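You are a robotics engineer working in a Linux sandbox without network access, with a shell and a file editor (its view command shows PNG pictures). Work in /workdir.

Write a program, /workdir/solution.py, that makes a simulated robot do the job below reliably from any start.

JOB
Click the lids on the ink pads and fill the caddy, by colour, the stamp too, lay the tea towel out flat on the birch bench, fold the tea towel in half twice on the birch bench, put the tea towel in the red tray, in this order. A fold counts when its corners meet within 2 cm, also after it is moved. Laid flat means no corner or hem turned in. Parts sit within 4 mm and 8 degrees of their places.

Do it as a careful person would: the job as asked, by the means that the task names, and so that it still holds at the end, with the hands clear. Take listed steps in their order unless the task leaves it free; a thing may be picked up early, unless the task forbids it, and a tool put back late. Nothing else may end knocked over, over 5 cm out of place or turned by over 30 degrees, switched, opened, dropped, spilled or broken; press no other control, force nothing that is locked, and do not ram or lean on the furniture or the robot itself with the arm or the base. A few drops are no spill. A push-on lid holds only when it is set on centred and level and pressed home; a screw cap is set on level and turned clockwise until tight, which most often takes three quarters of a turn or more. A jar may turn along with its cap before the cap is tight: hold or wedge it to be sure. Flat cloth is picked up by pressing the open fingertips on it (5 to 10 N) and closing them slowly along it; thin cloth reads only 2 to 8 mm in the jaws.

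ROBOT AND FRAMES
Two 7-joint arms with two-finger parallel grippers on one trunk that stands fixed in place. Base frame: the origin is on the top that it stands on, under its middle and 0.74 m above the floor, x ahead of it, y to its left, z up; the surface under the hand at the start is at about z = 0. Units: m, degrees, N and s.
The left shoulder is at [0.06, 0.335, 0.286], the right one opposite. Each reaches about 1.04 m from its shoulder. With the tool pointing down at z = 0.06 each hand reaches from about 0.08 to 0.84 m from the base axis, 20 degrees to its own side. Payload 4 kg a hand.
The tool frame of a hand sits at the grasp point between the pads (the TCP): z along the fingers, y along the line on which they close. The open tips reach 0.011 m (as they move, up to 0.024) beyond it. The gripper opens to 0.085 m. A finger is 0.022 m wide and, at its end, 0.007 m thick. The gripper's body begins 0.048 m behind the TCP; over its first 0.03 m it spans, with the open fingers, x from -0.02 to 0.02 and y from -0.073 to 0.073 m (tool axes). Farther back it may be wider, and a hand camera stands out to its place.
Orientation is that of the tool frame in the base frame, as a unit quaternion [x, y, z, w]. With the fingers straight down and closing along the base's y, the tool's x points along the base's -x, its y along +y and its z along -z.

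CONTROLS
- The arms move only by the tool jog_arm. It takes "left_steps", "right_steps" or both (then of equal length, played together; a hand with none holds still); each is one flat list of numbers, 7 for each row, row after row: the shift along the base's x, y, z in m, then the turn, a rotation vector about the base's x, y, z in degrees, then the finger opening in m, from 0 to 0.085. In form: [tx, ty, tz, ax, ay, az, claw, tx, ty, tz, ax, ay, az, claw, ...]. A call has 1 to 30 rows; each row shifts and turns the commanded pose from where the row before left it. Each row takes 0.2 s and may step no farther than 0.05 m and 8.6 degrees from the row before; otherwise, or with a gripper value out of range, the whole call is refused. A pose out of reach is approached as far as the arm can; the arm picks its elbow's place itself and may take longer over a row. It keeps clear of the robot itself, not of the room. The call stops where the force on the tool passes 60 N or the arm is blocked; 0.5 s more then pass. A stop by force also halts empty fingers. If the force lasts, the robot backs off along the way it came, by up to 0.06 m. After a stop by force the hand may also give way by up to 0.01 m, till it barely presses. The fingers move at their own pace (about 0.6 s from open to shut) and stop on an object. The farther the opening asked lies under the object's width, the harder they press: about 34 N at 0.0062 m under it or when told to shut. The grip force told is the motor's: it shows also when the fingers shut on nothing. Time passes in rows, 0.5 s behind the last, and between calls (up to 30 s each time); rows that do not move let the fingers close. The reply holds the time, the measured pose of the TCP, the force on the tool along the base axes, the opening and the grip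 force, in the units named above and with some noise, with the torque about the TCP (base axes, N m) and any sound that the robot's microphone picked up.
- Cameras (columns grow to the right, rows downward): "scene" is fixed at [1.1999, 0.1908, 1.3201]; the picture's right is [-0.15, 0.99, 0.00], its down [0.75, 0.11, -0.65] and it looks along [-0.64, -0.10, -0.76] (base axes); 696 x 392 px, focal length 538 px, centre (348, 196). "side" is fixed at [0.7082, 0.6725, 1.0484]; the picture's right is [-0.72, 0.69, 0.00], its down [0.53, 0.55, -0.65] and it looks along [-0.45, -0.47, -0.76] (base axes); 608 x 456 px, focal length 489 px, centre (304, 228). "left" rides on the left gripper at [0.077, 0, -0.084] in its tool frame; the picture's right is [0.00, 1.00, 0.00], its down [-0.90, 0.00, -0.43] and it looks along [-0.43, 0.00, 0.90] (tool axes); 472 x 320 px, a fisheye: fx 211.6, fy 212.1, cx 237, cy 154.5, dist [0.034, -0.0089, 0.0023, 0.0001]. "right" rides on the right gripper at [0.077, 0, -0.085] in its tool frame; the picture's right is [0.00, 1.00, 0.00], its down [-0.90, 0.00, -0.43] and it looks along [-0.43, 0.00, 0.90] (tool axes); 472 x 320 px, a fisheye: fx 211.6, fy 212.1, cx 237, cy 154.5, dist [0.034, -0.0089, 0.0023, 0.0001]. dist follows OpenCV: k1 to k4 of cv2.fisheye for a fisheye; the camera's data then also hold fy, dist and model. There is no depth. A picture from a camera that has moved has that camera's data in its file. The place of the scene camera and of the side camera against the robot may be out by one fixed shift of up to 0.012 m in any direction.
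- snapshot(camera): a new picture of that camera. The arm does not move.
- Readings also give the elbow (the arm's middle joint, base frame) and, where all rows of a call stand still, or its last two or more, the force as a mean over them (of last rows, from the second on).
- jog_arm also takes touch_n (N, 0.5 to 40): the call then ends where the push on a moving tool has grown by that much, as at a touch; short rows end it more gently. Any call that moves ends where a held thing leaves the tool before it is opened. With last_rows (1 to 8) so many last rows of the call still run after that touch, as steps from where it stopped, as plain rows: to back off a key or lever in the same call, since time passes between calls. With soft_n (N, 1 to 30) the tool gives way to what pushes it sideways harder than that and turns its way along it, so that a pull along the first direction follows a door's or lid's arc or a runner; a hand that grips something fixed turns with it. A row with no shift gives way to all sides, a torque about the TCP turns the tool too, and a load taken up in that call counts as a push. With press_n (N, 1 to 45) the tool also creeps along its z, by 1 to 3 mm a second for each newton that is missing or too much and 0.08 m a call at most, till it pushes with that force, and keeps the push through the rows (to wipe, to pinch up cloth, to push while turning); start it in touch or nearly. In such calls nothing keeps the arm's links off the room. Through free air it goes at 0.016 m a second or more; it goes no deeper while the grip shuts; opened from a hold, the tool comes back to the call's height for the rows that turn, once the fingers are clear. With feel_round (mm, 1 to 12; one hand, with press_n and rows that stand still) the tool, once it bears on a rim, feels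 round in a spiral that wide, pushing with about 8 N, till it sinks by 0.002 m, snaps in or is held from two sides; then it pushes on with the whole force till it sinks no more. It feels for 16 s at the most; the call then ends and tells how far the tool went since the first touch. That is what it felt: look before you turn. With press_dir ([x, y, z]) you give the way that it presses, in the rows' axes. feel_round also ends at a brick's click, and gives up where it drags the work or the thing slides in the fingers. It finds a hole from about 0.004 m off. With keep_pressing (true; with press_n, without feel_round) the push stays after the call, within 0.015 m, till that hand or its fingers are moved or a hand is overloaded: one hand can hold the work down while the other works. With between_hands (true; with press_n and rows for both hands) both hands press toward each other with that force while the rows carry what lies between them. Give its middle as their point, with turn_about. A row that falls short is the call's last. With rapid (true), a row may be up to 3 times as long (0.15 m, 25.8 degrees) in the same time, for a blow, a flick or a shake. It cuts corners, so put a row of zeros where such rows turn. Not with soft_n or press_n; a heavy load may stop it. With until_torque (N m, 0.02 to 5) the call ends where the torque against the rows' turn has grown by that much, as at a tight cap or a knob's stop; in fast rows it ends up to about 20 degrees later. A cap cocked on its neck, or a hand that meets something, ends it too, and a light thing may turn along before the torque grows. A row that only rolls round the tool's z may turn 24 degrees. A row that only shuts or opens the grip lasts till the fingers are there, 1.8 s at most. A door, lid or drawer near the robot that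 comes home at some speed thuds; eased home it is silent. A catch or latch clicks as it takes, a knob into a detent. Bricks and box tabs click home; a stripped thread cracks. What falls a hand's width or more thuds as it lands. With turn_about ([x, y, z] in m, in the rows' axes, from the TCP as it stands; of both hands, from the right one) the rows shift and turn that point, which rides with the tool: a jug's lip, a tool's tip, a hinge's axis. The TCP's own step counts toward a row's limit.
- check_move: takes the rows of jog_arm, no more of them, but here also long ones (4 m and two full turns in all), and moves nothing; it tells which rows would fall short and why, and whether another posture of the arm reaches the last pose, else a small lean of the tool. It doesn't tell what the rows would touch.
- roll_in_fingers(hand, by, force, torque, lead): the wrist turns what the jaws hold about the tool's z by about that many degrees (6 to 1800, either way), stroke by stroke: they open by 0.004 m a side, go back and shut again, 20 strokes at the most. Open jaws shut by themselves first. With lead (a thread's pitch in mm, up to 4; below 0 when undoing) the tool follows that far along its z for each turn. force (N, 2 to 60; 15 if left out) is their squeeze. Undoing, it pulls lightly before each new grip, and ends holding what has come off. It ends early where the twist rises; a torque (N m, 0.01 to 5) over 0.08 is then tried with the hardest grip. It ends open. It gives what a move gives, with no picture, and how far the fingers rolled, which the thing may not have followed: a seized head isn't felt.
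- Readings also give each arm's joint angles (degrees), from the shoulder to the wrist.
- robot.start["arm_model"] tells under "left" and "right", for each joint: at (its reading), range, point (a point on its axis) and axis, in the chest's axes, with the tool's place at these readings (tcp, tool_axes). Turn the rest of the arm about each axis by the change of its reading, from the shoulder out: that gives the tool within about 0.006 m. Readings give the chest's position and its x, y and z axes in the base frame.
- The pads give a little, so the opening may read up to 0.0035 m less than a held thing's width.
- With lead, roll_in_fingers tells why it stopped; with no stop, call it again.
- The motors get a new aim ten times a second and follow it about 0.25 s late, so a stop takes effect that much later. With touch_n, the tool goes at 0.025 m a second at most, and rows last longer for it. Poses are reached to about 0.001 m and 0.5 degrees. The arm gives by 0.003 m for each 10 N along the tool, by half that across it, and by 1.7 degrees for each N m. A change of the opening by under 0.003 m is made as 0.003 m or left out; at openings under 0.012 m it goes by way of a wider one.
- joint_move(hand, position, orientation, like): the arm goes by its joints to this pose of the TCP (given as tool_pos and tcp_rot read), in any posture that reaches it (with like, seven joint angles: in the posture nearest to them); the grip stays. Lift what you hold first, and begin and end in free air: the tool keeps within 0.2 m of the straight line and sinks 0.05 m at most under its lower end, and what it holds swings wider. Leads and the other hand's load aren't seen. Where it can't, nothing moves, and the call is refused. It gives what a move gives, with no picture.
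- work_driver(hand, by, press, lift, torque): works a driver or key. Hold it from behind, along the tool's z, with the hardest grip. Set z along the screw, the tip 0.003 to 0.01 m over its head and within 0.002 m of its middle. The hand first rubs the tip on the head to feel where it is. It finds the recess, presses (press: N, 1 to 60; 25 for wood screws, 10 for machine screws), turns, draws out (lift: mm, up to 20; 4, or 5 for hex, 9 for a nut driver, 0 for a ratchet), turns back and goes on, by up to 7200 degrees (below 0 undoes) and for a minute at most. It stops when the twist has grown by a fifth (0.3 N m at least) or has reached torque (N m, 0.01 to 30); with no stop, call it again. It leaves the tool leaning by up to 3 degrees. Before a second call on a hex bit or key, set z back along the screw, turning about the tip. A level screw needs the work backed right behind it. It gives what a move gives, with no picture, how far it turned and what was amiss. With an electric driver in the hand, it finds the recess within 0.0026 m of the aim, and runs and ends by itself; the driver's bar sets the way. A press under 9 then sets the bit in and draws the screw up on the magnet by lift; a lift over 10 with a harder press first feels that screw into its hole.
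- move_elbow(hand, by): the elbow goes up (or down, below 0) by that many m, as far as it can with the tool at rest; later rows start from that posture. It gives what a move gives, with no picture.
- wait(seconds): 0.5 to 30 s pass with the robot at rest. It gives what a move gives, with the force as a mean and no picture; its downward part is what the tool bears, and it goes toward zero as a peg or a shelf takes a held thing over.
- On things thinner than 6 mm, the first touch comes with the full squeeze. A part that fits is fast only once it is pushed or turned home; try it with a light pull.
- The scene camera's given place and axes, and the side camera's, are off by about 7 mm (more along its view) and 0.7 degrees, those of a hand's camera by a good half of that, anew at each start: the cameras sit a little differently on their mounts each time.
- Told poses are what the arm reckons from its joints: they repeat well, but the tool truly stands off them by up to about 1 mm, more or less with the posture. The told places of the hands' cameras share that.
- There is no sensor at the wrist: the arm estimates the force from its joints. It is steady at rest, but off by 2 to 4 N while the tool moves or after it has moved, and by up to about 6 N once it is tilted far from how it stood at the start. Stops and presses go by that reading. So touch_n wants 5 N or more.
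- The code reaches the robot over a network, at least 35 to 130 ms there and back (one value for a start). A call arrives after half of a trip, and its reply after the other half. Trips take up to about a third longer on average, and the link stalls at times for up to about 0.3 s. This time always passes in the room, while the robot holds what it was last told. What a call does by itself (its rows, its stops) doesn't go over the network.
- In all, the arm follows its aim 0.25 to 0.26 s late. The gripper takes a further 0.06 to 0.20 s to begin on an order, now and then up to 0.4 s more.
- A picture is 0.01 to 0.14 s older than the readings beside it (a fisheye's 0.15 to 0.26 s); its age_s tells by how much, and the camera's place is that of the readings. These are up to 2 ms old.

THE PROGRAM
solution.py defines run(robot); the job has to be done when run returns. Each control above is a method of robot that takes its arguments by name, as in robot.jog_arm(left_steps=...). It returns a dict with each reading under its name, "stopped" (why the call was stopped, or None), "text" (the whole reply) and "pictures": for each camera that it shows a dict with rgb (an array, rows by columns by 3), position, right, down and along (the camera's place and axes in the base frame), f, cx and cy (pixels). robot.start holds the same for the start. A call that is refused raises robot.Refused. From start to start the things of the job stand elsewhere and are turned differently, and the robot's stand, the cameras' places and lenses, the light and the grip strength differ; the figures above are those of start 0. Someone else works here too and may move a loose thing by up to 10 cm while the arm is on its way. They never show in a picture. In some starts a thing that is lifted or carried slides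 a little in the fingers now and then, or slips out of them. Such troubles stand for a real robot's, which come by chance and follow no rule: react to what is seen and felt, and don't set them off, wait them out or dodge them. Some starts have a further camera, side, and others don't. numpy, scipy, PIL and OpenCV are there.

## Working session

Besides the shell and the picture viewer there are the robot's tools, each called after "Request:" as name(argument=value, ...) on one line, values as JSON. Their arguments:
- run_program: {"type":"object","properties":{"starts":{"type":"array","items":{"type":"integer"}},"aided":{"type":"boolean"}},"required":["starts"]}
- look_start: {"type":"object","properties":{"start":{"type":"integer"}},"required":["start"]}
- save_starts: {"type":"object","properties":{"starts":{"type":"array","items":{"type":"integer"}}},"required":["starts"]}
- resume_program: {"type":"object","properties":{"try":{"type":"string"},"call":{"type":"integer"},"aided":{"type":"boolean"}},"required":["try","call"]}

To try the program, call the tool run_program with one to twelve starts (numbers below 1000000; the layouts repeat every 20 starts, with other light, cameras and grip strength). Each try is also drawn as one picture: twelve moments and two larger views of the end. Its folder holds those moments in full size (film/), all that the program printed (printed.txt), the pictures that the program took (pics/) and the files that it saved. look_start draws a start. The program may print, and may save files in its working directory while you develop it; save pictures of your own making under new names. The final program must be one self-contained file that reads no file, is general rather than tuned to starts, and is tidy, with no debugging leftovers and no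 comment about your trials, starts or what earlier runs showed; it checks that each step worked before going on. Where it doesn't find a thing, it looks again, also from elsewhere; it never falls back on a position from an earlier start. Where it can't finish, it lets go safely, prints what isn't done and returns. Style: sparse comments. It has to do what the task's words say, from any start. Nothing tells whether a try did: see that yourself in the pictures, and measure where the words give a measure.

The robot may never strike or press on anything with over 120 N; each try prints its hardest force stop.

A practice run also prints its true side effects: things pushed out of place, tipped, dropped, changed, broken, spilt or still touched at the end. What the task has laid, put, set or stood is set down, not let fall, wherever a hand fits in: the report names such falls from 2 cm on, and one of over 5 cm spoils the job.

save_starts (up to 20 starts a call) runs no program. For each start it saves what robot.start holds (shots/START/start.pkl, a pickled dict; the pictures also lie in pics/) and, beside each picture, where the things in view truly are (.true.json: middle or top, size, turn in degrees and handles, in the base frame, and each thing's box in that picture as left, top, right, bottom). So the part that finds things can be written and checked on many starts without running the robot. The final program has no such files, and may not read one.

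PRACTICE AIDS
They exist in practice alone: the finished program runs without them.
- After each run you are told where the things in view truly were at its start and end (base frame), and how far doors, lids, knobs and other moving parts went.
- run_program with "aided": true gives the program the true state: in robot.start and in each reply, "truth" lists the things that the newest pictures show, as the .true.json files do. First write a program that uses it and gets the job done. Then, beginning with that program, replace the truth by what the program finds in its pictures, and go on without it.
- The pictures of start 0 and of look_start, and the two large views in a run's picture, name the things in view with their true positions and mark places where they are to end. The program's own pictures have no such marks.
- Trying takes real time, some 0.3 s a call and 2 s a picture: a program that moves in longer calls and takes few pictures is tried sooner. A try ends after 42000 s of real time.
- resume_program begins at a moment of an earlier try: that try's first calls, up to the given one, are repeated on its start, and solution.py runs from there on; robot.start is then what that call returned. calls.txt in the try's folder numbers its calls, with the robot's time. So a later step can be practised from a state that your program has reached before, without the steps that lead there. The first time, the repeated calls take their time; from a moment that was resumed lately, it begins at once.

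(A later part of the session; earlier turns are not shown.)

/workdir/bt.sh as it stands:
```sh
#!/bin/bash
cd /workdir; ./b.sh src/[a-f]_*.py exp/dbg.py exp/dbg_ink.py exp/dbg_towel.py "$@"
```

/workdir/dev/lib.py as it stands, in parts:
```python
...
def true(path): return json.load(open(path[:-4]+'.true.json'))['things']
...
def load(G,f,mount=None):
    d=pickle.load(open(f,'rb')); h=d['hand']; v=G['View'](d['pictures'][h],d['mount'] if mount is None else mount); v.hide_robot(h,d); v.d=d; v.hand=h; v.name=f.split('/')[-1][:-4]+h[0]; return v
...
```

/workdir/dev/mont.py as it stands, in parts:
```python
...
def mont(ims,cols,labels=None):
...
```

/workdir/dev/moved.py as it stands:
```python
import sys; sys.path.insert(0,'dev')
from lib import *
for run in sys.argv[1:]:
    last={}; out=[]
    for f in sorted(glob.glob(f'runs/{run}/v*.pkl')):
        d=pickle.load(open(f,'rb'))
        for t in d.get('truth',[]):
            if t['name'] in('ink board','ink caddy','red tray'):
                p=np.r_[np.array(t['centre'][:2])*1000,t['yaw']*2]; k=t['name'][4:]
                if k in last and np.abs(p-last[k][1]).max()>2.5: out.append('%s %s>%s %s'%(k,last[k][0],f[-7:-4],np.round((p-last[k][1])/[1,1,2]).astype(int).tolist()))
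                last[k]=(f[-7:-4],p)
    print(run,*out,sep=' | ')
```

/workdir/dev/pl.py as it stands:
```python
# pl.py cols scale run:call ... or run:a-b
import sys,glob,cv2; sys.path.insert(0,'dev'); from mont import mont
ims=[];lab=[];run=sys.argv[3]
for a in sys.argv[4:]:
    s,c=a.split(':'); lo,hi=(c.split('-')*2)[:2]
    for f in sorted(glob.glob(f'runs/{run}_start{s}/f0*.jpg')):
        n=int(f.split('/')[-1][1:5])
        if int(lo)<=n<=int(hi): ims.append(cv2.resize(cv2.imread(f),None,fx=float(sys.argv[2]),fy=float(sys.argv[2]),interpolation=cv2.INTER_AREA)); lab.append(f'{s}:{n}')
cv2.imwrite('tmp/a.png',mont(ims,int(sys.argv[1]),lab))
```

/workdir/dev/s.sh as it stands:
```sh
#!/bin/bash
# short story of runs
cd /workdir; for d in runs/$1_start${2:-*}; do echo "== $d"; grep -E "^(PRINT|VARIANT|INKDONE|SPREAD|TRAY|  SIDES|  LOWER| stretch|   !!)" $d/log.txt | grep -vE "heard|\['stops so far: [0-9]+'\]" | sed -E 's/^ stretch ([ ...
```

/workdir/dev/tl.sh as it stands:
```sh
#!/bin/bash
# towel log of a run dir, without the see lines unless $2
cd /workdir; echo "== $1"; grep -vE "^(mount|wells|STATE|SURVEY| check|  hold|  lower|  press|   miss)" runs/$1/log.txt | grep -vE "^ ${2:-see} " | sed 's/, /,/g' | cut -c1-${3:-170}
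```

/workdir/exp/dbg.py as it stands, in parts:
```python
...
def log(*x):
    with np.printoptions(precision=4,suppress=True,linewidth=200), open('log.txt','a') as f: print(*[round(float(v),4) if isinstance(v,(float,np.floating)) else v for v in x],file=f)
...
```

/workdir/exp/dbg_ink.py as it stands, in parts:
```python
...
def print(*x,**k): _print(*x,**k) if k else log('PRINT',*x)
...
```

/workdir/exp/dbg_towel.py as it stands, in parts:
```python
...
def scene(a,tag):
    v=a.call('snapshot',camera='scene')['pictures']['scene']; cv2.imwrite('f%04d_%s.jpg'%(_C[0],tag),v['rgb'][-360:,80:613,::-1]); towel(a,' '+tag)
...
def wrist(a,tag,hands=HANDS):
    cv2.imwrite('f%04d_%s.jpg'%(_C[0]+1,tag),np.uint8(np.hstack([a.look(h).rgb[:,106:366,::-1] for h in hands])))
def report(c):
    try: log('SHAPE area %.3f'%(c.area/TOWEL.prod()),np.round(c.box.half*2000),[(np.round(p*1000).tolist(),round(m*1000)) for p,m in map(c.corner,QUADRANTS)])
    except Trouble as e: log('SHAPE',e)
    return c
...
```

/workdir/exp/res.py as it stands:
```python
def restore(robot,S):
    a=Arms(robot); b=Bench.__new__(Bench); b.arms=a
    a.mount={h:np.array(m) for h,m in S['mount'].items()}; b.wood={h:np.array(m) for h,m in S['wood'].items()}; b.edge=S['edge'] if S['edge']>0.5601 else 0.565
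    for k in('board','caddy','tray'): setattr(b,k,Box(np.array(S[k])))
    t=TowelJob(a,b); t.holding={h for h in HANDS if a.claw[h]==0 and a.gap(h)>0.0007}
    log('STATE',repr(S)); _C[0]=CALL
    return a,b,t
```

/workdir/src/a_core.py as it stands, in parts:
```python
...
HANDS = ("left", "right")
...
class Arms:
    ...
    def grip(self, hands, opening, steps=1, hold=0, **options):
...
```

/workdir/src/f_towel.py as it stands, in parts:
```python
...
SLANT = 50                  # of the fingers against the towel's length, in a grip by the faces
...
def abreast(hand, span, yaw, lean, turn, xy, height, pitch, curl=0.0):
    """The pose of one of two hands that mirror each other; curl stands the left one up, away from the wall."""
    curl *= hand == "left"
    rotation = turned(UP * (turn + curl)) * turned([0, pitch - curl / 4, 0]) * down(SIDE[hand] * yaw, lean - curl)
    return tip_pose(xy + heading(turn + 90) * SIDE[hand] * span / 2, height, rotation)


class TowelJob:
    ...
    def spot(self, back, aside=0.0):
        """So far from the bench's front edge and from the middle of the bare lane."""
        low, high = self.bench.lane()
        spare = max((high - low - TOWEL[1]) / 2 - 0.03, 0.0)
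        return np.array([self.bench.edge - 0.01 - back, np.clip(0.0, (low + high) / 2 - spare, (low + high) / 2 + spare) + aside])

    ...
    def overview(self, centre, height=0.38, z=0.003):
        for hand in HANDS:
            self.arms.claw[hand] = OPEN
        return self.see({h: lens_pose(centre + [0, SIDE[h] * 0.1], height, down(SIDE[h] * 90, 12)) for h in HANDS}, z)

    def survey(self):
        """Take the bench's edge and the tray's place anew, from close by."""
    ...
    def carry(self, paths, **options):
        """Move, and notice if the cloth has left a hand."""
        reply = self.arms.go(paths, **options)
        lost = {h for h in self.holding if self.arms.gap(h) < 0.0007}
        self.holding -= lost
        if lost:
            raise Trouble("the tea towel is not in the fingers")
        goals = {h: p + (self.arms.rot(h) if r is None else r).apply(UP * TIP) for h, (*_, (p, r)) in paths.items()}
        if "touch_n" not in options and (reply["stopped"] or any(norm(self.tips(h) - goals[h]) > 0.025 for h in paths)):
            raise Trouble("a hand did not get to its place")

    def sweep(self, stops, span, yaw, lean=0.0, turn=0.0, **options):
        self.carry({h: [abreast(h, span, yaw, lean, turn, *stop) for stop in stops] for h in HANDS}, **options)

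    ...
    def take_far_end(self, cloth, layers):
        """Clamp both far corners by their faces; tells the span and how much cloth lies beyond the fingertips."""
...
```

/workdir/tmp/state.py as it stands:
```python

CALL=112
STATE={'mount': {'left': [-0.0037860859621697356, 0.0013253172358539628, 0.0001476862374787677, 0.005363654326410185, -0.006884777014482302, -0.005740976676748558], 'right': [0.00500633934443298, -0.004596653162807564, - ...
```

```bash
cd /workdir && sed -i "s/grep -vE \"heard|/grep -vE \"heard|stops so far: [0-9]+, the hardest[^']*'\\\\]|/" dev/s.sh && dev/s.sh 047 '*' 40; dev/s.sh 049 '*' 40
```

```text
== runs/047_start0
INKDONE 245 408.4 snaps 4 rt 502|st 0.4707|st 0.5249|st 0.2718|SPREAD False 304 532.8|: T does not lie flat.|st 0.5042|SPREAD False 333 590.0|: T's next corner does not show.|st 0.4827|st 0.4715|st 0.4136|st 0.4793|st 0.5234|st 0.2657|SPREAD False 448 838.1|: T does not lie flat.|st 0.4946|st 0.5254|SPREAD False 497 937.1|: T's next corner does not show.|PRINT Not done: T is not folded in the tray (debug time limit).|
== runs/047_start1
!105['stopped in row 1 (right hand): the held thing left the tool|!218['the right tool went since the first touch: [-0.0009,0.0027,-0.0063]','stopped in row|INKDONE 264 381.9 snaps 4 rt 498|st 0.4022|st 0.5261|st 0.2705|SPREAD False 323 502.6|: T does not lie flat.|st 0.5093|SPREAD False 353 561.9|: T's next corner does not show.|st 0.5232|SPREAD False 389 638.0|: T's next corner does not show.|st 0.3648|st 0.5252|SPREAD False 437 739.5|: T's next corner does not show.|st 0.439|st 0.5178|SPREAD False 490 853.8|: T's next corner does not show.|st 0.349|st 0.4881|st 0.5211|SPREAD False 559 995.2|: T's next corner does not show.|PRINT Not done: T is not folded in the tray (debug time limit).|
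== runs/047_start10
INKDONE 228 314.7 snaps 4 rt 366|st 0.4281|st 0.5211|SPREAD False 281 415.9|: T's next corner does not show.|st 0.5267|SPREAD False 319 489.8|: T's next corner does not show.|st 0.4864|st 0.5239|SPREAD False 385 615.2|: T is not in the fingers.|!387['stopped in row 3 (right hand): the held thing left the tool|st 0.5082|SPREAD False 424 689.0|: T's next corner does not show.|st 0.484|st 0.5245|st 0.2841|SPREAD False 496 832.3|: T does not lie flat.|st 0.4899|st 0.524|!548['right OOR: row 9 (row 9: joint 1 at its end (1 is at the shoulder); short by 0.017 m|!549['right OOR: row 1']|!551['right OOR: row 1 (row 1: joint 1 at its end (1 is at the shoulder); short by 0.019 m|!552['right OOR: row 1']|SPREAD False 552 941.1|: a hand did not get to its place.|PRINT Not done: T is not folded in the tray (debug time limit).|
== runs/047_start15
!117['the right tool went since the first touch: [-0.0018,0.0015,-0.0076]','stopped in row|: the plain stamp is not where it was.|INKDONE 251 337.6 snaps 4 rt 396|st 0.3972|st 0.4862|st 0.4594|st 0.5104|st 0.2658|SPREAD False 342 522.7|: T does not lie flat.|!349['right OOR: row 12 (row 12: the arm would meet the other arm; short by 0.019 m and 2.|!351['right OOR: row 1 (row 1: the arm would meet the other arm; short by 0.013 m and 0.0 |: a hand did not get to its place.|!356['right OOR: row 12 (row 12: the arm would meet the other arm; short by 0.016 m and 2.|!357['right OOR: row 1 (row 1: the arm would meet the other arm; short by 0.012 m and 0.0 |: a hand did not get to its place.|!362['right OOR: row 12 (row 12: the arm would meet the other arm; short by 0.012 m and 1.|!363['right OOR: row 1 (row 1: the arm would meet the other arm; short by 0.012 m and 0.0 |: a hand did not get to its place.|!368['right OOR: row 12 (row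 12: the arm would meet the other arm; short by 0.01 m and 1.0|!369['right OOR: row 1 (row 1: the arm would meet the other arm; short by 0.01 m and 0.0 d|: a hand did not get to its place.|!374['right OOR: row 12 (row 12: the arm would meet the other arm; short by 0.014 m and 2.|!375['right OOR: row 1 (row 1: the arm would meet the other arm; short by 0.012 m and 0.0 |: a hand did not get to its place.|!380['right OOR: row 12 (row 12: the arm would meet the other arm; short by 0.016 m and 2.|!381['right OOR: row 1 (row 1: the arm would meet the other arm; short by 0.012 m and 0.0 |: a hand did not get to its place.|!386['right OOR: row 18 (row 18: the arm would meet the other arm; short by 0.012 m and 4.|!387['right OOR: row 1 (row 1: the arm would meet the other arm; short by 0.01 m and 1.0 d|: a hand did not get to its place.|!392['right OOR: row 12 (row 12: the arm would meet the other arm; short by 0.016 m and 2.|!393['right OOR: row 1 (row 1: the arm would meet the other arm; short by 0.012 m and 0.0 |: a hand did not get to its place.|SPREAD False 393 598.3|: two opposite corners of T were not found.|!395['stops so far: 1','stopped in row 3 (right hand): the arm was blocked (hand on the ot|!400['right OOR: row 12 (row 12: the arm would meet the other arm; short by 0.016 m and 2.|!401['right OOR: row 1 (row 1: the arm would meet the other arm; short by 0.011 m and 0.0 |: a hand did not get to its place.|
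== runs/047_start4
!104['stopped in row 1 (right hand): the held thing left the tool|!138['stopped in row 1 (right hand): the held thing left the tool|INKDONE 239 409.6 snaps 4 rt 439|st 0.5236|st 0.2913|SPREAD True 282 500.5|  SIDES [ 7.4 -0.7 -8.4 -1.2] 3.5 1.0|  LOWER [0.4579 0.0447] [ 0.4626 -0.1157] 0.1604 -0.0002|  LOWER [0.445  0.0489] [ 0.4527 -0.1149] 0.164 0.0024|  SIDES [-0.6  2.3  0.2  2.4] 2.6 1.027|TRAY (array([219.0721,173.4973]),(0.14517614568078288),(0.012165397099158606))|INKDONE 355 657.9 snaps 4 rt 1569|PRINT The caddy is filled and T lies folded in the tray.|
== runs/047_start7
INKDONE 199 298.3 snaps 4 rt 349|st 0.4056|st 0.4707|st 0.4865|SPREAD False 257 428.7|: T's next corner does not show.|st 0.4777|st 0.5046|SPREAD False 306 533.7|: T's next corner does not show.|st 0.4968|SPREAD False 341 608.0|: T's next corner does not show.|: T is not in sight.|: T is not in sight.|: T is not in sight.|: T is not in sight.|: T is not in sight.|: T is not in sight.|: T is not in sight.|: T is not in sight.|SPREAD False 387 720.7|: two opposite corners of T were not found.|: T is not in the fingers.|st 0.2951|st 0.4056|st 0.4128|st 0.4353|st 0.5256|st 0.3161|SPREAD True 510 983.9|  SIDES [ 9.8  5.2 -2.9 -7.3] 4.7 0.996|  LOWER [0.4368 0.0967] [ 0.4763 -0.1146] 0.215 -0.0009|  LOWER [0.4525 0.0957] [ 0.4908 -0.1135] 0.2127 -0.001|  LOWER [0.4278 0.0965] [ 0.4672 -0.1175] 0.2176 -0.0012|: the layers of T have shifted.|PRINT Not done: T is not folded in the tray (debug time limit).|
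== runs/049_start22
: the red lid slipped out of the fingers.|!172['stopped in row 1 (right hand): the held thing left the tool|INKDONE 271 470.0 snaps 4 rt 556|!288['left OOR: row 1']|!289['left OOR: row 1 (row 1: the arm would meet the other arm; short by 0.011 m and 0.0 d|!290['left OOR: row 1']|!296['left OOR: row 1 (row 1: the arm would meet the other arm; short by 0.011 m and 0.0 d|: T's lowest tip does not show.|!303['left OOR: row 6 (row 6: the arm would meet the other arm; short by 0.008 m and 1.0 d|!305['left OOR: row 1 (row 1: the arm would meet the other arm; short by 0.01 m and 0.0 de|: T's lowest tip does not show.|st 0.5207|: T is not in sight.|!369['right OOR: row 2 (row 2: the arm would meet the other arm; short by 0.009 m and 0.0 |!373['right OOR: row 5 (row 5: the arm would meet the other arm; short by 0.009 m and 0.0 |!374["right OOR: row 1 (row 1: the arm would meet the robot's body; short by 0.0 m and 0.0|: T's lowest tip does not show.|!377['left OOR: row 1 (row 1: the arm would meet the other arm; short by 0.022 m and 0.0 d|: a hand did not get to its place.|!398['left OOR: row 6 (row 6: the arm would meet the other arm; short by 0.015 m and 2.0 d|!399['left OOR: row 1 (row 1: the arm would meet the other arm; short by 0.012 m and 1.0 d|!400['stops so far: 1,the hardest at 65 N','stopped in row 4 (left hand): the force on the|: T's lowest tip does not show.|: a hand did not get to its place.|st 0.5227|: T is not in sight.|PRINT Not done: T is not folded in the tray (debug time limit).|
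== runs/049_start23
!149['the right tool went since the first touch: [0.0008,-0.0002,0.0]']|!179['the right tool went since the first touch: [0.0009,-0.0007,0.0]']|: the orange capped did not go into its well.|: the orange well is not where it was.|!272['the right tool went since the first touch: [0.0001,-0.0013,0.0]']|: the orange capped did not go into its well.|: the orange well is not where it was.|INKDONE 337 567.4 snaps 4 rt 873|!352['right OOR: row 6 (row 6: the arm would meet the other arm; short by 0.009 m and 1.0 |!353['right OOR: row 1 (row 1: the arm would meet the other arm; short by 0.012 m and 0.0 |!356['right OOR: row 3 (row 3: the arm would meet the other arm; short by 0.006 m and 1.0 |!357['right OOR: row 1 (row 1: the arm would meet the other arm; short by 0.01 m and 0.0 d|: T's lowest tip does not show.|!364['right OOR: row 6 (row 6: the arm would meet the other arm; short by 0.012 m and 2.0 |!365['right OOR: row 1 (row 1: the arm would meet the other arm; short by 0.012 m and 0.0 |!368['right OOR: row 3 (row 3: the arm would meet the other arm; short by 0.007 m and 2.0 |!369['right OOR: row 1 (row 1: the arm would meet the other arm; short by 0.012 m and 0.0 |: T's lowest tip does not show.|!392['left OOR: row 3 (row 3: the arm would meet the other arm; short by 0.016 m and 3.0 d|: T's lowest tip does not show.|!401['left OOR: row 6 (row 6: the arm would meet the other arm; short by 0.015 m and 4.0 d|: T's lowest tip does not show.|st 0.5263|!448['stops so far: 3,the hardest at 69 N','stopped in row 8 (left hand): the arm was bloc|st 0.1971|: the hands do not hold a short hem.|!473['left OOR: row 6 (row 6: the arm would meet the other arm; short by 0.012 m and 1.0 d|: T's lowest tip does not show.|: a hand did not get to its place.|: T's lowest tip does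 not show.|: T's lowest tip does not show.|: debug time limit.|PRINT Not done: T is not folded in the tray (debug time limit).|
== runs/049_start26
: the plain stamp is not where it was.|INKDONE 192 282.4 snaps 4 rt 360|st 0.4511|st 0.4887|st 0.4628|st 0.4423|st 0.4851|st 0.481|st 0.483|st 0.4774|st 0.4799|st 0.2963|VARIANT first|st 0.3165|VARIANT flip|st 0.3132|: T does not lie flat.|PRINT Not done: T is not folded in the tray (debug time limit).|
== runs/049_start28
!124['stopped in row 1 (right hand): the held thing left the tool|!143['stopped in row 1 (right hand): the held thing left the tool|INKDONE 242 407.7 snaps 4 rt 575|st 0.2975|st 0.5158|st 0.3282|VARIANT first|: T does not lie flat.|st 0.5249|st 0.2985|VARIANT first|: T is not in the fingers.|st 0.4508|st 0.4133|st 0.5063|: T is not in sight.|PRINT Not done: T is not folded in the tray (debug time limit).|
== runs/049_start29
!150['stopped in row 1 (right hand): the held thing left the tool|INKDONE 249 400.5 snaps 4 rt 492|st 0.5103|: T is not in sight.|!306['right OOR: row 3 (row 3: the arm would meet the other arm; short by 0.01 m and 2.0 d|!307['right OOR: row 1 (row 1: the arm would meet the other arm; short by 0.011 m and 0.0 |: T's lowest tip does not show.|!308['left OOR: row 1 (row 1: the arm would meet the other arm; short by 0.021 m and 0.0 d|: a hand did not get to its place.|: T's lowest tip does not show.|: a hand did not get to its place.|st 0.2788|st 0.5236|: T is not in sight.|st 0.528|: T is not in sight.|: T's lowest tip does not show.|: debug time limit.|PRINT Not done: T is not folded in the tray (debug time limit).|
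== runs/049_start32
!108['stopped in row 1 (right hand): the held thing left the tool|: the plain stamp slid in the fingers.|INKDONE 271 459.1 snaps 4 rt 552|st 0.4247|st 0.459|st 0.5103|st 0.266|VARIANT first|: T does not lie flat.|st None|: T is not in the fingers.|st 0.4882|st 0.5233|!419['stopped in row 2 (right hand): the held thing left the tool|st 0.2569|VARIANT first|!437['stopped in row 6 (right hand): the held thing left the tool|st 0.2877|VARIANT flip|st 0.321|st 0.3063|VARIANT back|: not flat.|PRINT Not done: T is not folded in the tray (debug time limit).|
== runs/049_start35
!72['stopped in row 1 (right hand): the held thing left the tool|INKDONE 200 315.2 snaps 4 rt 404|st 0.4085|st 0.4271|st 0.4686|st 0.4674|st 0.4738|st 0.4946|: T is not in sight.|: T's lowest tip does not show.|!344['right OOR: row 1']|!348['right OOR: row 1']|st 0.3166|st 0.4191|!373['right OOR: row 1']|!381['stopped in row 6 (right hand): the held thing left the tool|st 0.4396|!402['stopped in row 28 (left hand): the held thing left the tool|st None|: T is not in the fingers.|st 0.4569|st 0.5229|st 0.3191|VARIANT first|: T does not lie flat.|PRINT Not done: T is not folded in the tray (debug time limit).|
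```

```bash
cd /workdir && for d in runs/047_start* runs/049_start*; do echo == $d; grep -B1 -E "^  shape" $d/log.txt | grep -v "^--" | sed 's/, /,/g' | cut -c1-150 | grep -v VARIANT | head -14; done
```

```text
== runs/047_start0
 see c 304 t 532.8 [[537,151,1],[480,21,2],[113,-150,4],[113,156,11]] 0.74 0.027
  shape [428. 426. 221. 301.] 2.7 0.749
 see c 448 t 838.1 [[112,-142,12],[118,151,13],[520,193,1],[532,-139,14]] 0.92 0.031
  shape [428. 429. 330. 283.] 3.0 0.937
== runs/047_start1
 see c 323 t 502.6 [[111,-146,20],[116,144,8],[528,185,1],[531,-145,8]] 0.94 0.024
  shape [428. 429. 335. 302.] 7.8 0.956
== runs/047_start10
 see c 496 t 832.3 [[123,-186,1],[107,135,6],[525,161,1],[517,-174,1]] 0.9 0.024
  shape [419. 393. 334. 319.] 2.6 0.909
== runs/047_start15
 see c 342 t 522.7 [[458,217,1],[208,97,1],[82,-140,3],[116,135,14]] 0.46 0.037
  shape [374. 586.  62. 296.] 51.7 0.451
== runs/047_start4
 see c 282 t 500.5 [[126,110,1],[109,-213,3],[539,-239,5],[542,95,1]] 0.95 0.014
  shape [413. 429. 332. 320.] 2.1 0.961
SHAPE area 0.500 [437. 177.] [([534.0,-6.0],3),([532.0,-165.0],-1),([102.0,-167.0],-2),([97.0,-1.0],1)]
  shape [437. 429. 159. 166.] 3.5 0.5
  shape [437. 429. 159. 166.] 3.5 0.5
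  SIDES [ 7.4 -0.7 -8.4 -1.2] 3.5 1.0
  shape [437. 429. 159. 166.] 3.5 0.5
SHAPE area 0.257 [219. 171.] [([444.0,48.0],3),([451.0,-120.0],2),([234.0,-127.0],2),([229.0,43.0],2)]
  shape [214. 217. 168. 170.] 2.6 0.257
  shape [214. 217. 168. 170.] 2.6 0.257
  SIDES [-0.6  2.3  0.2  2.4] 2.6 1.027
  shape [214. 217. 168. 170.] 2.6 0.257
== runs/047_start7
 see c 510 t 983.9 [[128,-166,25],[141,156,14],[566,144,1],[541,-187,15]] 0.95 0.025
  shape [430. 431. 335. 322.] 2.0 0.965
SHAPE area 0.498 [439. 175.] [([538.0,51.0],5),([537.0,-114.0],-1),([102.0,-109.0],-3),([99.0,51.0],5)]
  shape [440. 435. 165. 160.] 4.7 0.498
  shape [440. 435. 165. 160.] 4.7 0.498
  SIDES [ 9.8  5.2 -2.9 -7.3] 4.7 0.996
  shape [440. 435. 165. 160.] 4.7 0.498
== runs/049_start22
== runs/049_start23
== runs/049_start26
  shape [430. 416. 334. 321.] 4.0 0.953
  shape [411. 437. 333. 316.] 10.2 0.965
== runs/049_start28
  shape [435. 373. 213. 313.] 2.7 0.723
  shape [425. 398. 337. 317.] 3.9 0.924
== runs/049_start29
== runs/049_start32
  shape [409. 394. 324. 310.] 10.7 0.879
  shape [432. 420. 330. 303.] 2.8 0.925
== runs/049_start35
```

```bash
cd /workdir && python3 - <<'E'
import sys,glob,cv2,re; sys.path.insert(0,'dev'); from mont import mont
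ims=[];lab=[]
for d in sorted(glob.glob('runs/04[79]_start*')):
    L=open(d+'/log.txt').read().split('\n'); last=None; seen=set()
    for l in L:
        m=re.match(r' see c (\d+) t \S+ (.*)',l)
        if m: last=int(m[1]); tr=m[2]
        if l.startswith('  shape') and last not in seen and float(l.split()[-1])>0.6:
            seen.add(last); im=cv2.imread(f'{d}/f{last:04d}_plan.jpg')
            ims.append(im[:, 110:430]); lab.append(d[5:]+':%d'%last); print(lab[-1],tr.replace(', ',','))
cv2.imwrite('tmp/a.png',mont(ims,5,lab))
E
grep TOWEL runs/021_start11/log.txt | head -12 | cut -c1-200
```

```text
047_start0:304 [[537,151,1],[480,21,2],[113,-150,4],[113,156,11]] 0.74 0.027
047_start0:448 [[112,-142,12],[118,151,13],[520,193,1],[532,-139,14]] 0.92 0.031
047_start1:323 [[111,-146,20],[116,144,8],[528,185,1],[531,-145,8]] 0.94 0.024
047_start10:496 [[123,-186,1],[107,135,6],[525,161,1],[517,-174,1]] 0.9 0.024
047_start4:282 [[126,110,1],[109,-213,3],[539,-239,5],[542,95,1]] 0.95 0.014
047_start7:510 [[128,-166,25],[141,156,14],[566,144,1],[541,-187,15]] 0.95 0.025
049_start26:363 [[563,130,16],[528,-193,8],[117,-165,8],[132,148,14]] 0.94 0.026
049_start26:377 [[118,141,8],[127,-171,20],[532,-175,6],[512,158,1]] 0.94 0.022
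049_start28:304 [[450,-34,9],[542,72,2],[125,152,18],[171,-160,5]] 0.71 0.037
049_start28:350 [[517,-203,1],[549,132,1],[134,147,23],[135,-158,1]] 0.91 0.031
049_start32:434 [[491,-206,16],[516,108,19],[125,159,1],[112,-152,20]] 0.87 0.028
049_start32:447 [[101,-145,7],[74,157,2],[499,206,5],[522,-128,1]] 0.92 0.018
```

View /workdir/tmp/a.png

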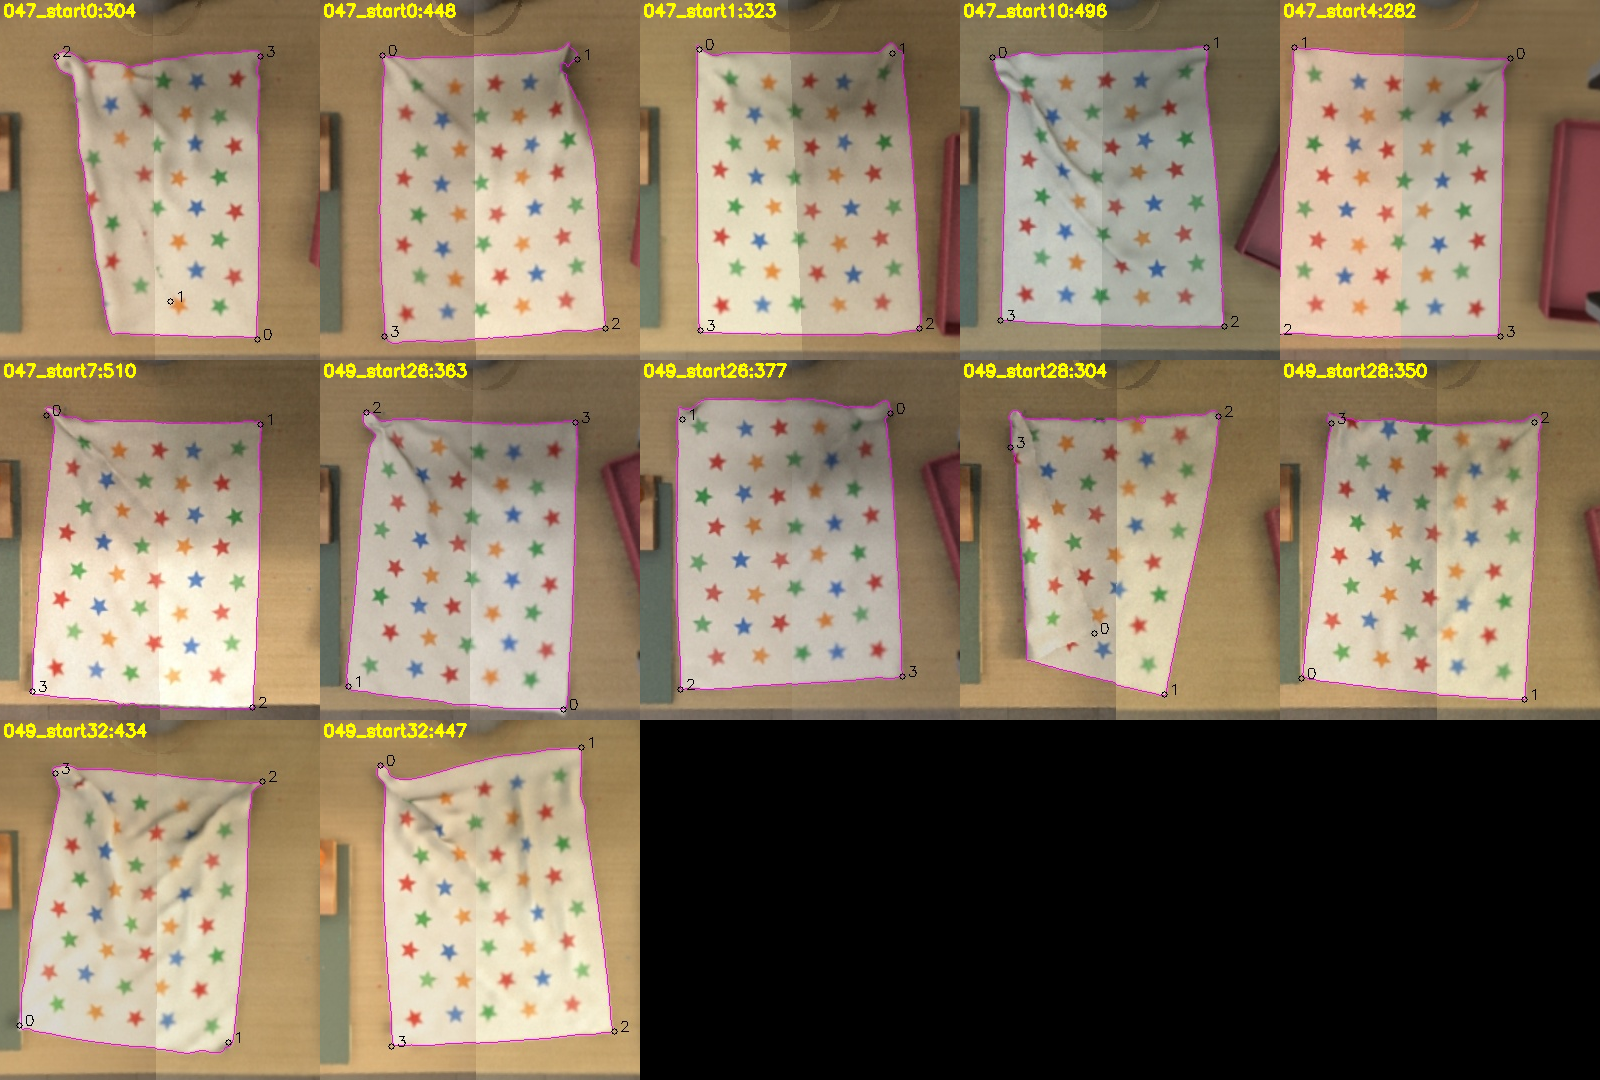

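```bash
cd /workdir && ls -lt exp/f_towel* exp/e_cloth_face.py | cut -c24-; for f in exp/f_towel_face.py exp/f_towel_flip.py; do echo "== $f"; grep -A1 -E "^    def " $f | grep -E 'def |"""' | sed -n '12,60p' | cut -c1-170; done
```

```text
t 18772 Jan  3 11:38 exp/f_towel_047.py
t 15495 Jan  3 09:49 exp/f_towel_042.py
t  6065 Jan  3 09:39 exp/e_cloth_face.py
t 14370 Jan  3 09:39 exp/f_towel_face.py
t 12782 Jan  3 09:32 exp/f_towel_straddle.py
t 12310 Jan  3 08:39 exp/f_towel_C.py
t 13792 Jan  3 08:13 exp/f_towel_flip.py
t 13075 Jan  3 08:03 exp/f_towel_P.py
t 12126 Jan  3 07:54 exp/f_towel_Q.py
== exp/f_towel_face.py
        """grips: hand -> spot, rotation, opening; two hands close in by slack as their pinches take up cloth."""
    def pinch_tip(self, hand, cloth, tip, depth):
    def release(self, hands, opening=0.04, away=(0.0, 0.0)):
    def tips(self, hand):
    def span(self):
    def stretch(self, most):
        """Draw the hands apart till the cloth between them is taut."""
    def put_down(self):
    def take_heap(self):
    def take_lowest(self, holder):
        """Let the towel hang, trail its lowest tip on the bench and pinch that with the other hand."""
    def take_diagonal(self):
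        """Hand over hand, till the hands hold opposite corners; tells the hand with the newer grip."""
    def take_short_hem(self, kept):
        """Lay the two hanging corners out; the one nearer to the kept hand ends that hand's short hem."""
    def lay_out(self):
        """Held by a short hem: let it hang and draw it in over the bench's edge."""
    def spread(self):
    def fold_once(self, cloth):
        """Lift it by the middles of the short hems, so that the halves hang together, and lay it on its side."""
    def take_far_corners(self, cloth, depth):
        """Pinch all layers at both far corners and draw the end between them taut."""
    def fold_again(self, cloth):
        """Hang it by the far end, draw the lower half in over the edge and bring the held end back onto the other."""
    def take_overhang(self, cloth, slant=50, pitch=55):
        """Scoop up the corners that stand over the bench's edge and clamp them by their faces."""
    def put_in_tray(self, cloth):
== exp/f_towel_flip.py
        """grips: hand -> spot, rotation, opening; two hands close in by slack as their pinches take up cloth."""
    def pinch_tip(self, hand, cloth, tip, depth):
    def release(self, hands, opening=0.04, away=(0.0, 0.0)):
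    def tips(self, hand):
    def span(self):
    def stretch(self, most):
        """Draw the hands apart till the cloth between them is taut."""
    def put_down(self):
    def take_heap(self):
    def take_lowest(self, holder):
        """Let the towel hang, trail its lowest tip on the bench and pinch that with the other hand."""
    def take_diagonal(self):
        """Hand over hand, till the hands hold opposite corners; tells the hand with the newer grip."""
    def take_short_hem(self, kept):
        """Lay the two hanging corners out; the one nearer to the kept hand ends that hand's short hem."""
    def lay_out(self):
        """Held by a short hem: let it hang and draw it in over the bench's edge."""
    def spread(self):
    def fold_once(self, cloth):
        """Lift it by the middles of the long hems, so that the halves hang together, and draw it in over the edge."""
    def take_corners(self, cloth, outwards, turns, depth):
    def fold(self, cloth, quadrants, mirror, width):
        """Turn the corners in these quadrants over onto their mirror images."""
    def leaning(self, hand, spot, yaw):
        """The most upright way to stand both fingertips on the spot."""
    def put_in_tray(self, cloth):
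```

```bash
cd /workdir && for r in 022 023 024 025 026 027 028 029 030 031 032; do echo "== $r"; grep -E "PRINT|SHAPE|^ see" runs/${r}_start11/log.txt | sed 's/, /,/g' | cut -c1-140 | head -4; done
```

```text
== 022
 see c 100 t 192.1 [[541,-161,1],[518,176,1],[100,158,4],[113,-160,5]] 0.95 0.013
 see c 112 t 220.3 [[536,47,3],[527,49,2],[97,49,5],[98,48,2]] 0.5 0.017
SHAPE area 0.501 [438. 178.] [([534.0,50.0],3),([527.0,-113.0],-3),([102.0,-119.0],2),([102.0,47.0],-3)]
 see c 115 t 222.6 [[536,47,3],[527,49,2],[97,49,5],[98,48,2]] 0.5 0.017
== 023
 see c 100 t 192.1 [[541,-161,1],[518,176,1],[100,158,4],[113,-160,5]] 0.95 0.013
 see c 117 t 226.8 [[528,-149,6],[508,185,2],[540,175,7],[526,-162,6]] 0.51 0.019
SHAPE area 0.509 [227. 344.] [([540.0,184.0],7),([526.0,-161.0],1),([310.0,-150.0],3),([313.0,179.0],3)]
== 024
 see c 100 t 192.1 [[541,-161,1],[518,176,1],[100,158,4],[113,-160,5]] 0.95 0.013
== 025
 see c 100 t 192.1 [[541,-161,1],[518,176,1],[100,158,4],[113,-160,5]] 0.95 0.013
 see c 116 t 212.4 [[542,-160,1],[513,175,1],[502,168,9],[532,-131,29]] 0.46 0.038
SHAPE area 0.450 [204. 341.] [([515.0,173.0],3),([554.0,-158.0],11),([358.0,-171.0],-3),([335.0,163.0],0)]
== 026
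 see c 100 t 192.1 [[541,-161,1],[518,176,1],[100,158,4],[113,-160,5]] 0.95 0.013
 see c 118 t 213.9 [[542,-161,2],[515,174,1],[529,155,39],[568,-152,22]] 0.51 0.039
SHAPE area 0.489 [218. 340.] [([550.0,171.0],15),([551.0,-158.0],6),([347.0,-169.0],1),([336.0,165.0],-2)]
 see c 140 t 245.8 [[541,164,40],[504,178,1],[558,168,6],[551,175,22]] 0.25 0.046
== 027
 see c 100 t 192.1 [[541,-161,1],[518,176,1],[100,158,4],[113,-160,5]] 0.95 0.013
 see c 115 t 214.9 [[526,-164,3],[526,171,2],[520,185,1],[523,-153,1]] 0.5 0.015
SHAPE area 0.511 [220. 347.] [([526.0,184.0],5),([529.0,-164.0],5),([308.0,-153.0],4),([312.0,175.0],0)]
 see c 135 t 240.3 [[493,166,37],[524,159,2],[520,175,1],[365,42,28]] 0.24 0.046
== 028
 see c 117 t 215.0 [[526,-164,3],[526,171,2],[520,185,1],[523,-153,1]] 0.5 0.015
== 029
 see c 117 t 215.0 [[526,-164,3],[526,171,2],[520,185,1],[523,-153,1]] 0.5 0.015
 see c 141 t 255.6 [[506,-109,1],[509,-107,2],[576,47,1],[482,-9,1]] 0.3 0.035
SHAPE area 0.297 [209. 256.] [([492.0,143.0],1),([507.0,-107.0],-16),([344.0,-115.0],2),([349.0,98.0],-3)]
== 030
== 031
 see c 100 t 192.1 [[541,-161,1],[518,176,1],[100,158,4],[113,-160,5]] 0.95 0.013
 see c 112 t 220.1 [[537,47,2],[529,50,2],[100,52,6],[99,48,2]] 0.5 0.016
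SHAPE area 0.498 [438. 176.] [([537.0,51.0],5),([532.0,-114.0],-4),([102.0,-116.0],1),([100.0,49.0],-3)]
 see c 138 t 260.7 [[554,-23,1],[501,87,1],[516,68,1],[554,-39,1]] 0.31 0.03
== 032
 see c 114 t 220.2 [[537,47,2],[529,50,2],[100,52,6],[99,48,2]] 0.5 0.016
```

```bash
cd /workdir && cat br.sh b.sh exp/res.py exp/r_f1.py; grep -n "^323\|^ *323 \|^32[0-4]" runs/047_start1/calls.txt | cut -c1-150; tail -3 runs/048_start10/printed.txt | cut -c1-200
```

```text
#!/bin/bash
# br.sh RUN CALL script
cd /workdir; (echo; echo "CALL=$2"; grep -m1 ^STATE runs/$1/log.txt | sed 's/^STATE /STATE=/') > tmp/state.py; ./bt.sh exp/res.py tmp/state.py $3
#!/bin/bash
cd /workdir; cat "$@" > solution.py; python3 -m py_compile solution.py

def restore(robot,S):
    a=Arms(robot); b=Bench.__new__(Bench); b.arms=a
    a.mount={h:np.array(m) for h,m in S['mount'].items()}; b.wood={h:np.array(m) for h,m in S['wood'].items()}; b.edge=S['edge'] if S['edge']>0.5601 else 0.565
    for k in('board','caddy','tray'): setattr(b,k,Box(np.array(S[k])))
    t=TowelJob(a,b); t.holding={h for h in HANDS if a.claw[h]==0 and a.gap(h)>0.0007}
    log('STATE',repr(S)); _C[0]=CALL
    return a,b,t
def run(robot):
    a,b,t=restore(robot,STATE)
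    try:
        t.survey()
        c=t.overview(t.spot(0.235))
        if c.area>0.1: c=t.fold_once(c)
        elif c.area>0.055:
            try: t.check_fold(c,TOWEL/[1,2])
            except Trouble as e: log('WOULD',e)
        if c.area>0.055: c=t.fold_again(c)
        t.put_in_tray(c)
        a.go({'right':[t.aside('right')]}); a.go({'left':[lens_pose(b.tray.centre,0.28,down(150,20))]}); wrist(a,'end',['left']); towel(a,'end')
    except Trouble as e: log('TROUBLE',e); scene(a,'trouble')
320:320 499.3 s snapshot
321:321 502.6 s jog_arm
322:322 502.6 s snapshot
323:323 502.7 s snapshot
324:324 502.9 s snapshot
```

```bash
cd /workdir && cat > exp/r_ff.py <<'E'

def turn_over(self, cloth):
    span, _ = self.take_far_end(cloth, 1)
    self.sweep([(self.spot(0.05), 0.22, 30)], span, 90, SLANT)
    self.sweep([(self.spot(back), z, 0) for back, z in ((0.14, 0.45), (-0.045, 0.45))], span, 90, SLANT - 5, speed=0.18)
    scene(self.arms,'hang')
    self.carry({h: [abreast(h, span, yaw, lean, 0, self.spot(back), z, pitch) for back, z, yaw, lean, pitch in (
        (-0.045, 0.31, 90, 45, 0), (0.255, 0.07, 70, 25, 0), (0.415, 0.02, 45, 0, 15))] for h in HANDS})
    scene(self.arms,'down'); wrist(self.arms,'down')
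    self.arms.grip(HANDS, 0.02); self.holding=set()
    wrist(self.arms,'open')
    self.carry({h: [abreast(h, span+w, 45, 0, 0, self.spot(back), z, 15) for back, w, z in (
        (0.425, 0.02, 0.007), (0.45, 0.07, 0.007), (0.44, 0.07, 0.07))] for h in HANDS}, speed=0.08)
    scene(self.arms,'up')
    return self.overview(self.spot(0.235))
def run(robot):
    a,b,t=restore(robot,STATE)
    try:
        t.survey()
        c=t.overview(t.spot(0.235))
        c=report(turn_over(t,c)); scene(a,'end')
    except Trouble as e: log('TROUBLE',e); scene(a,'trouble')
E
sed -i 's/if self.arms.gap(h) < 0.0007}/if self.arms.gap(h) < 0.0003}/' src/f_towel.py
./br.sh 047_start1 323 exp/r_ff.py
```

```text
(no output)
```

Request:
resume_program(try="047_start1", call=323, aided=true)

```text
start 1: the program ran to its end; ended at 558 s after 35 calls; force stops 0; side effects: none; picture: runs/050_start1/film.png
truly, at the start (base frame, m): round ink pad middle [0.352, -0.387, 0.02], turned 90.0 degrees; round ink pad middle [0.418, -0.243, 0.02], turned 90.0 degrees; round ink pad middle [0.477, -0.273, 0.02], turned -159.0 degrees; round ink pad middle [0.36, -0.199, 0.019], turned -11.0 degrees; star stamp middle [0.418, -0.315, 0.031], turned 90.0 degrees; ink pad lid middle [0.478, -0.195, 0.012], turned -179.0 degrees; ink pad lid middle [0.419, -0.434, 0.012], turned 88.0 degrees; ink pad lid middle [0.352, -0.315, 0.014], turned -90.0 degrees; ink pad lid middle [0.504, -0.419, 0.014], turned -65.0 degrees; tea towel middle [0.296, 0.057, 0.016], its own corners [[0.386, 0.12, 0.001], [0.315, 0.056, 0.001], [0.2, 0.095, 0.002], [0.343, -0.049, 0.001]], 24% lying open; birch bench top [0.165, 0.03, 0.0], turned 90.0 degrees; towel tray top [0.386, 0.328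, 0.004], turned 87.0 degrees; ink board middle [0.36, -0.315, 0.003], turned 90.0 degrees; ink caddy middle [0.258, -0.315, 0.013], turned 90.0 degrees; red tray middle [0.386, 0.328, 0.018], turned 87.0 degrees
truly, at the end (base frame, m): round ink pad middle [0.285, -0.348, 0.026], turned 100.0 degrees; round ink pad middle [0.285, -0.283, 0.026], turned 120.0 degrees; round ink pad middle [0.23, -0.38, 0.026], turned -85.0 degrees; round ink pad middle [0.23, -0.248, 0.026], turned 38.0 degrees; star stamp middle [0.23, -0.314, 0.037], turned 93.0 degrees; ink pad lid middle [0.285, -0.348, 0.04], turned -109.0 degrees; ink pad lid middle [0.285, -0.283, 0.04], turned 177.0 degrees; ink pad lid middle [0.23, -0.38, 0.04], turned -31.0 degrees; ink pad lid middle [0.23, -0.248, 0.04], turned -11.0 degrees; tea towel middle [0.313, -0.009, 0.001], its own corners [[0.538, -0.161, 0.001], [0.506, 0.161, 0.01], [0.086, 0.128, 0.006], [0.106, -0.185, 0.001]], 98% lying open; birch bench top [0.165, 0.03, 0.0], turned 90.0 degrees; towel tray top [0.382, 0.328, 0.004], turned 86.0 degrees; ink caddy middle [0.257, -0.315, 0.013], turned 90.0 degrees; ink board middle [0.36, -0.315, 0.003], turned 90.0 degrees; red tray middle [0.382, 0.328, 0.018], turned 86.0 degrees
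```

```bash
cd /workdir; dev/tl.sh 050_start1 xx 200; python3 dev/pl.py 4 0.75 050 1:323-400
```

```text
== 050_start1
EDGE 0.5635 tray [0.387  0.3281] [0.1402 0.1143]
 see c 331 t 510.5 [[111,-146,20],[116,144,8],[528,185,1],[531,-145,8]] 0.94 0.024
 elbow 333 r 0.024 [ 0.3  -0.14  0.57] [ 0.32 -0.21  0.6 ] 1.5
[(array([0.5545,0.1685]),array([0.5546,0.1656,0.004 ])),(array([ 0.5545,-0.13  ]),array([ 0.5535,-0.1267, 0.004 ]))]
open c 341 t 534.6 [[159,-151,11],[160,165,1],[581,179,13],[576,-136,25]] 0.97 0.025
[(0.0016,array([0.5763,0.1618,0.0096]),array([ 0.2,-1.4, 3.4])),(0.0016,array([ 0.5759,-0.1242, 0.0077]),array([0.7,1.5,1.8]))]
 hang c 345 t 545.0 [[569,-167,29],[577,149,36],[599,158,462],[598,-150,459]] 0.11 0.462
 down c 347 t 550.5 [[559,-152,1],[537,170,10],[144,144,38],[142,-142,32]] 0.99 0.038
 up c 354 t 554.8 [[538,-161,1],[506,161,10],[86,128,6],[106,-185,1]] 0.98 0.013
 see c 357 t 557.4 [[538,-161,1],[506,161,10],[86,128,6],[106,-185,1]] 0.98 0.013
SHAPE area 0.998 [439. 337.] [([520.0,170.0],10),([543.0,-161.0],6),([106.0,-190.0],4),([85.0,130.0],2)]
 end c 358 t 557.4 [[538,-161,1],[506,161,10],[86,128,6],[106,-185,1]] 0.98 0.013
```

View /workdir/tmp/a.png

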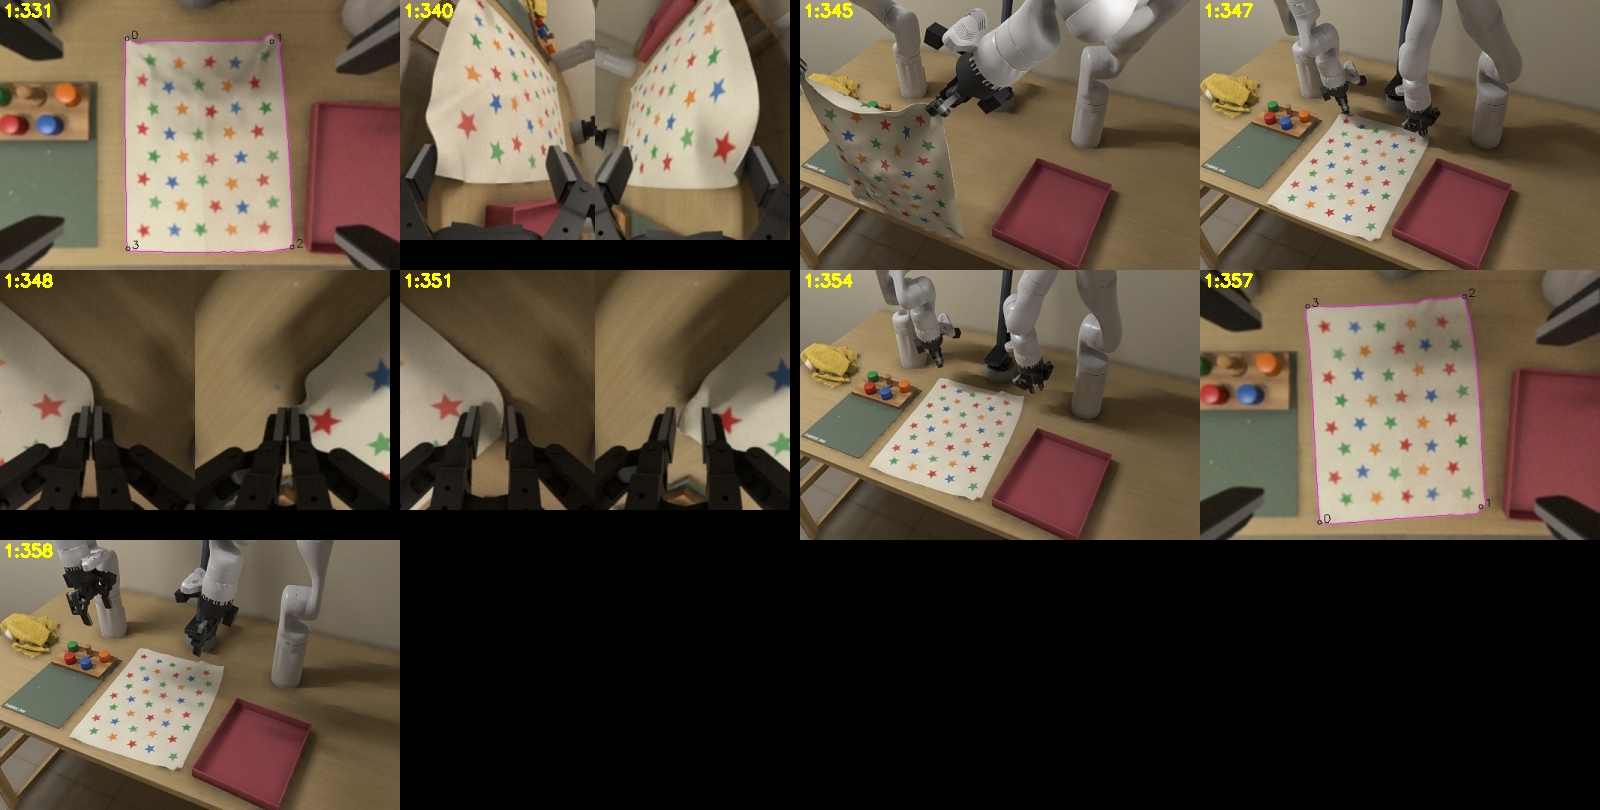

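```bash
cd /workdir && python3 dev/moved.py 047_start1 050_start1 2>&1 | tail -8; ls shots | head -30 | tr '\n' ' '; python3 - <<'E'
import json,glob,numpy as np
for s in range(20):
    fs=glob.glob(f'shots/{s}/**/*scene*.true.json',recursive=True)
    T=json.load(open(fs[0])); T=T['things'] if isinstance(T,dict) and 'things' in T else T
    if s==0: print([ (t['name'],list(t)) for t in T if t['name'] in('red tray','ink board')])
    out=[]
    for t in T:
        if t['name'] in('red tray','ink board','birch bench'):
            c=np.array((t.get('middle') or t.get('centre') or t.get('top'))[:2]); a=np.radians(t.get('turn',t.get('yaw_deg',t.get('turned',0)))); h=np.array(t['size'][:2])/2
            R=np.array([[np.cos(a),np.sin(a)],[-np.sin(a),np.cos(a)]])
            P=c+(np.array([[1,1],[1,-1],[-1,-1],[-1,1]])*h)@R
            if t['name']=='birch bench': out.append(('edge',round(P[:,0].max()*1000)))
            elif t['name']=='red tray': out.append(('tray',(P[np.argsort(P[:,1])[:2]]*1000).round().astype(int).tolist(),round(P[:,0].max()*1000)))
            else: out.append(('board',round(P[:,0].max()*1000),round(P[:,1].max()*1000)))
    print(s,out)
E
```

```text
047_start1
050_start1 | tray 331>340 [-4, 0, -1]
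0 1 10 11 12 13 14 15 16 17 18 19 2 3 4 5 6 7 8 9 [('red tray', ['name', 'centre', 'size', 'yaw', 'tilt', 'foot_top_z', 'box']), ('ink board', ['name', 'centre', 'size', 'yaw', 'tilt', 'foot_top_z', 'box'])]
0 [('edge', 895), ('tray', [[414, 222], [188, 222]], 414), ('board', 470, -150)]
1 [('edge', 895), ('board', 470, -150), ('tray', [[499, 188], [273, 188]], 499)]
2 [('edge', 895), ('tray', [[484, 220], [258, 220]], 484), ('board', 470, -150)]
3 [('edge', 895), ('tray', [[454, 233], [228, 233]], 454), ('board', 470, -150)]
4 [('edge', 895), ('board', 470, -200), ('tray', [[483, 139], [257, 139]], 483)]
5 [('edge', 895), ('board', 470, -150), ('tray', [[442, 184], [216, 184]], 442)]
6 [('edge', 895), ('board', 470, -150), ('tray', [[411, 196], [185, 196]], 411)]
7 [('edge', 895), ('board', 470, -150), ('tray', [[481, 277], [255, 277]], 481)]
8 [('edge', 895), ('tray', [[491, 220], [265, 220]], 491), ('board', 470, -150)]
9 [('edge', 895), ('board', 470, -150), ('tray', [[491, 260], [265, 260]], 491)]
10 [('edge', 895), ('tray', [[440, 195], [214, 195]], 440), ('board', 470, -150)]
11 [('edge', 895), ('board', 470, -150), ('tray', [[466, 238], [240, 238]], 466)]
12 [('edge', 895), ('tray', [[513, 253], [287, 253]], 513), ('board', 470, -150)]
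13 [('edge', 895), ('tray', [[495, 217], [269, 217]], 495), ('board', 470, -150)]
14 [('edge', 895), ('board', 470, -150), ('tray', [[441, 229], [215, 229]], 441)]
15 [('edge', 895), ('board', 470, -150), ('tray', [[464, 205], [238, 205]], 464)]
16 [('edge', 895), ('tray', [[473, 193], [247, 193]], 473), ('board', 470, -150)]
17 [('edge', 895), ('tray', [[466, 185], [240, 185]], 466), ('board', 470, -150)]
18 [('edge', 895), ('tray', [[461, 233], [235, 233]], 461), ('board', 470, -150)]
19 [('edge', 895), ('board', 470, -150), ('tray', [[461, 190], [235, 190]], 461)]
```

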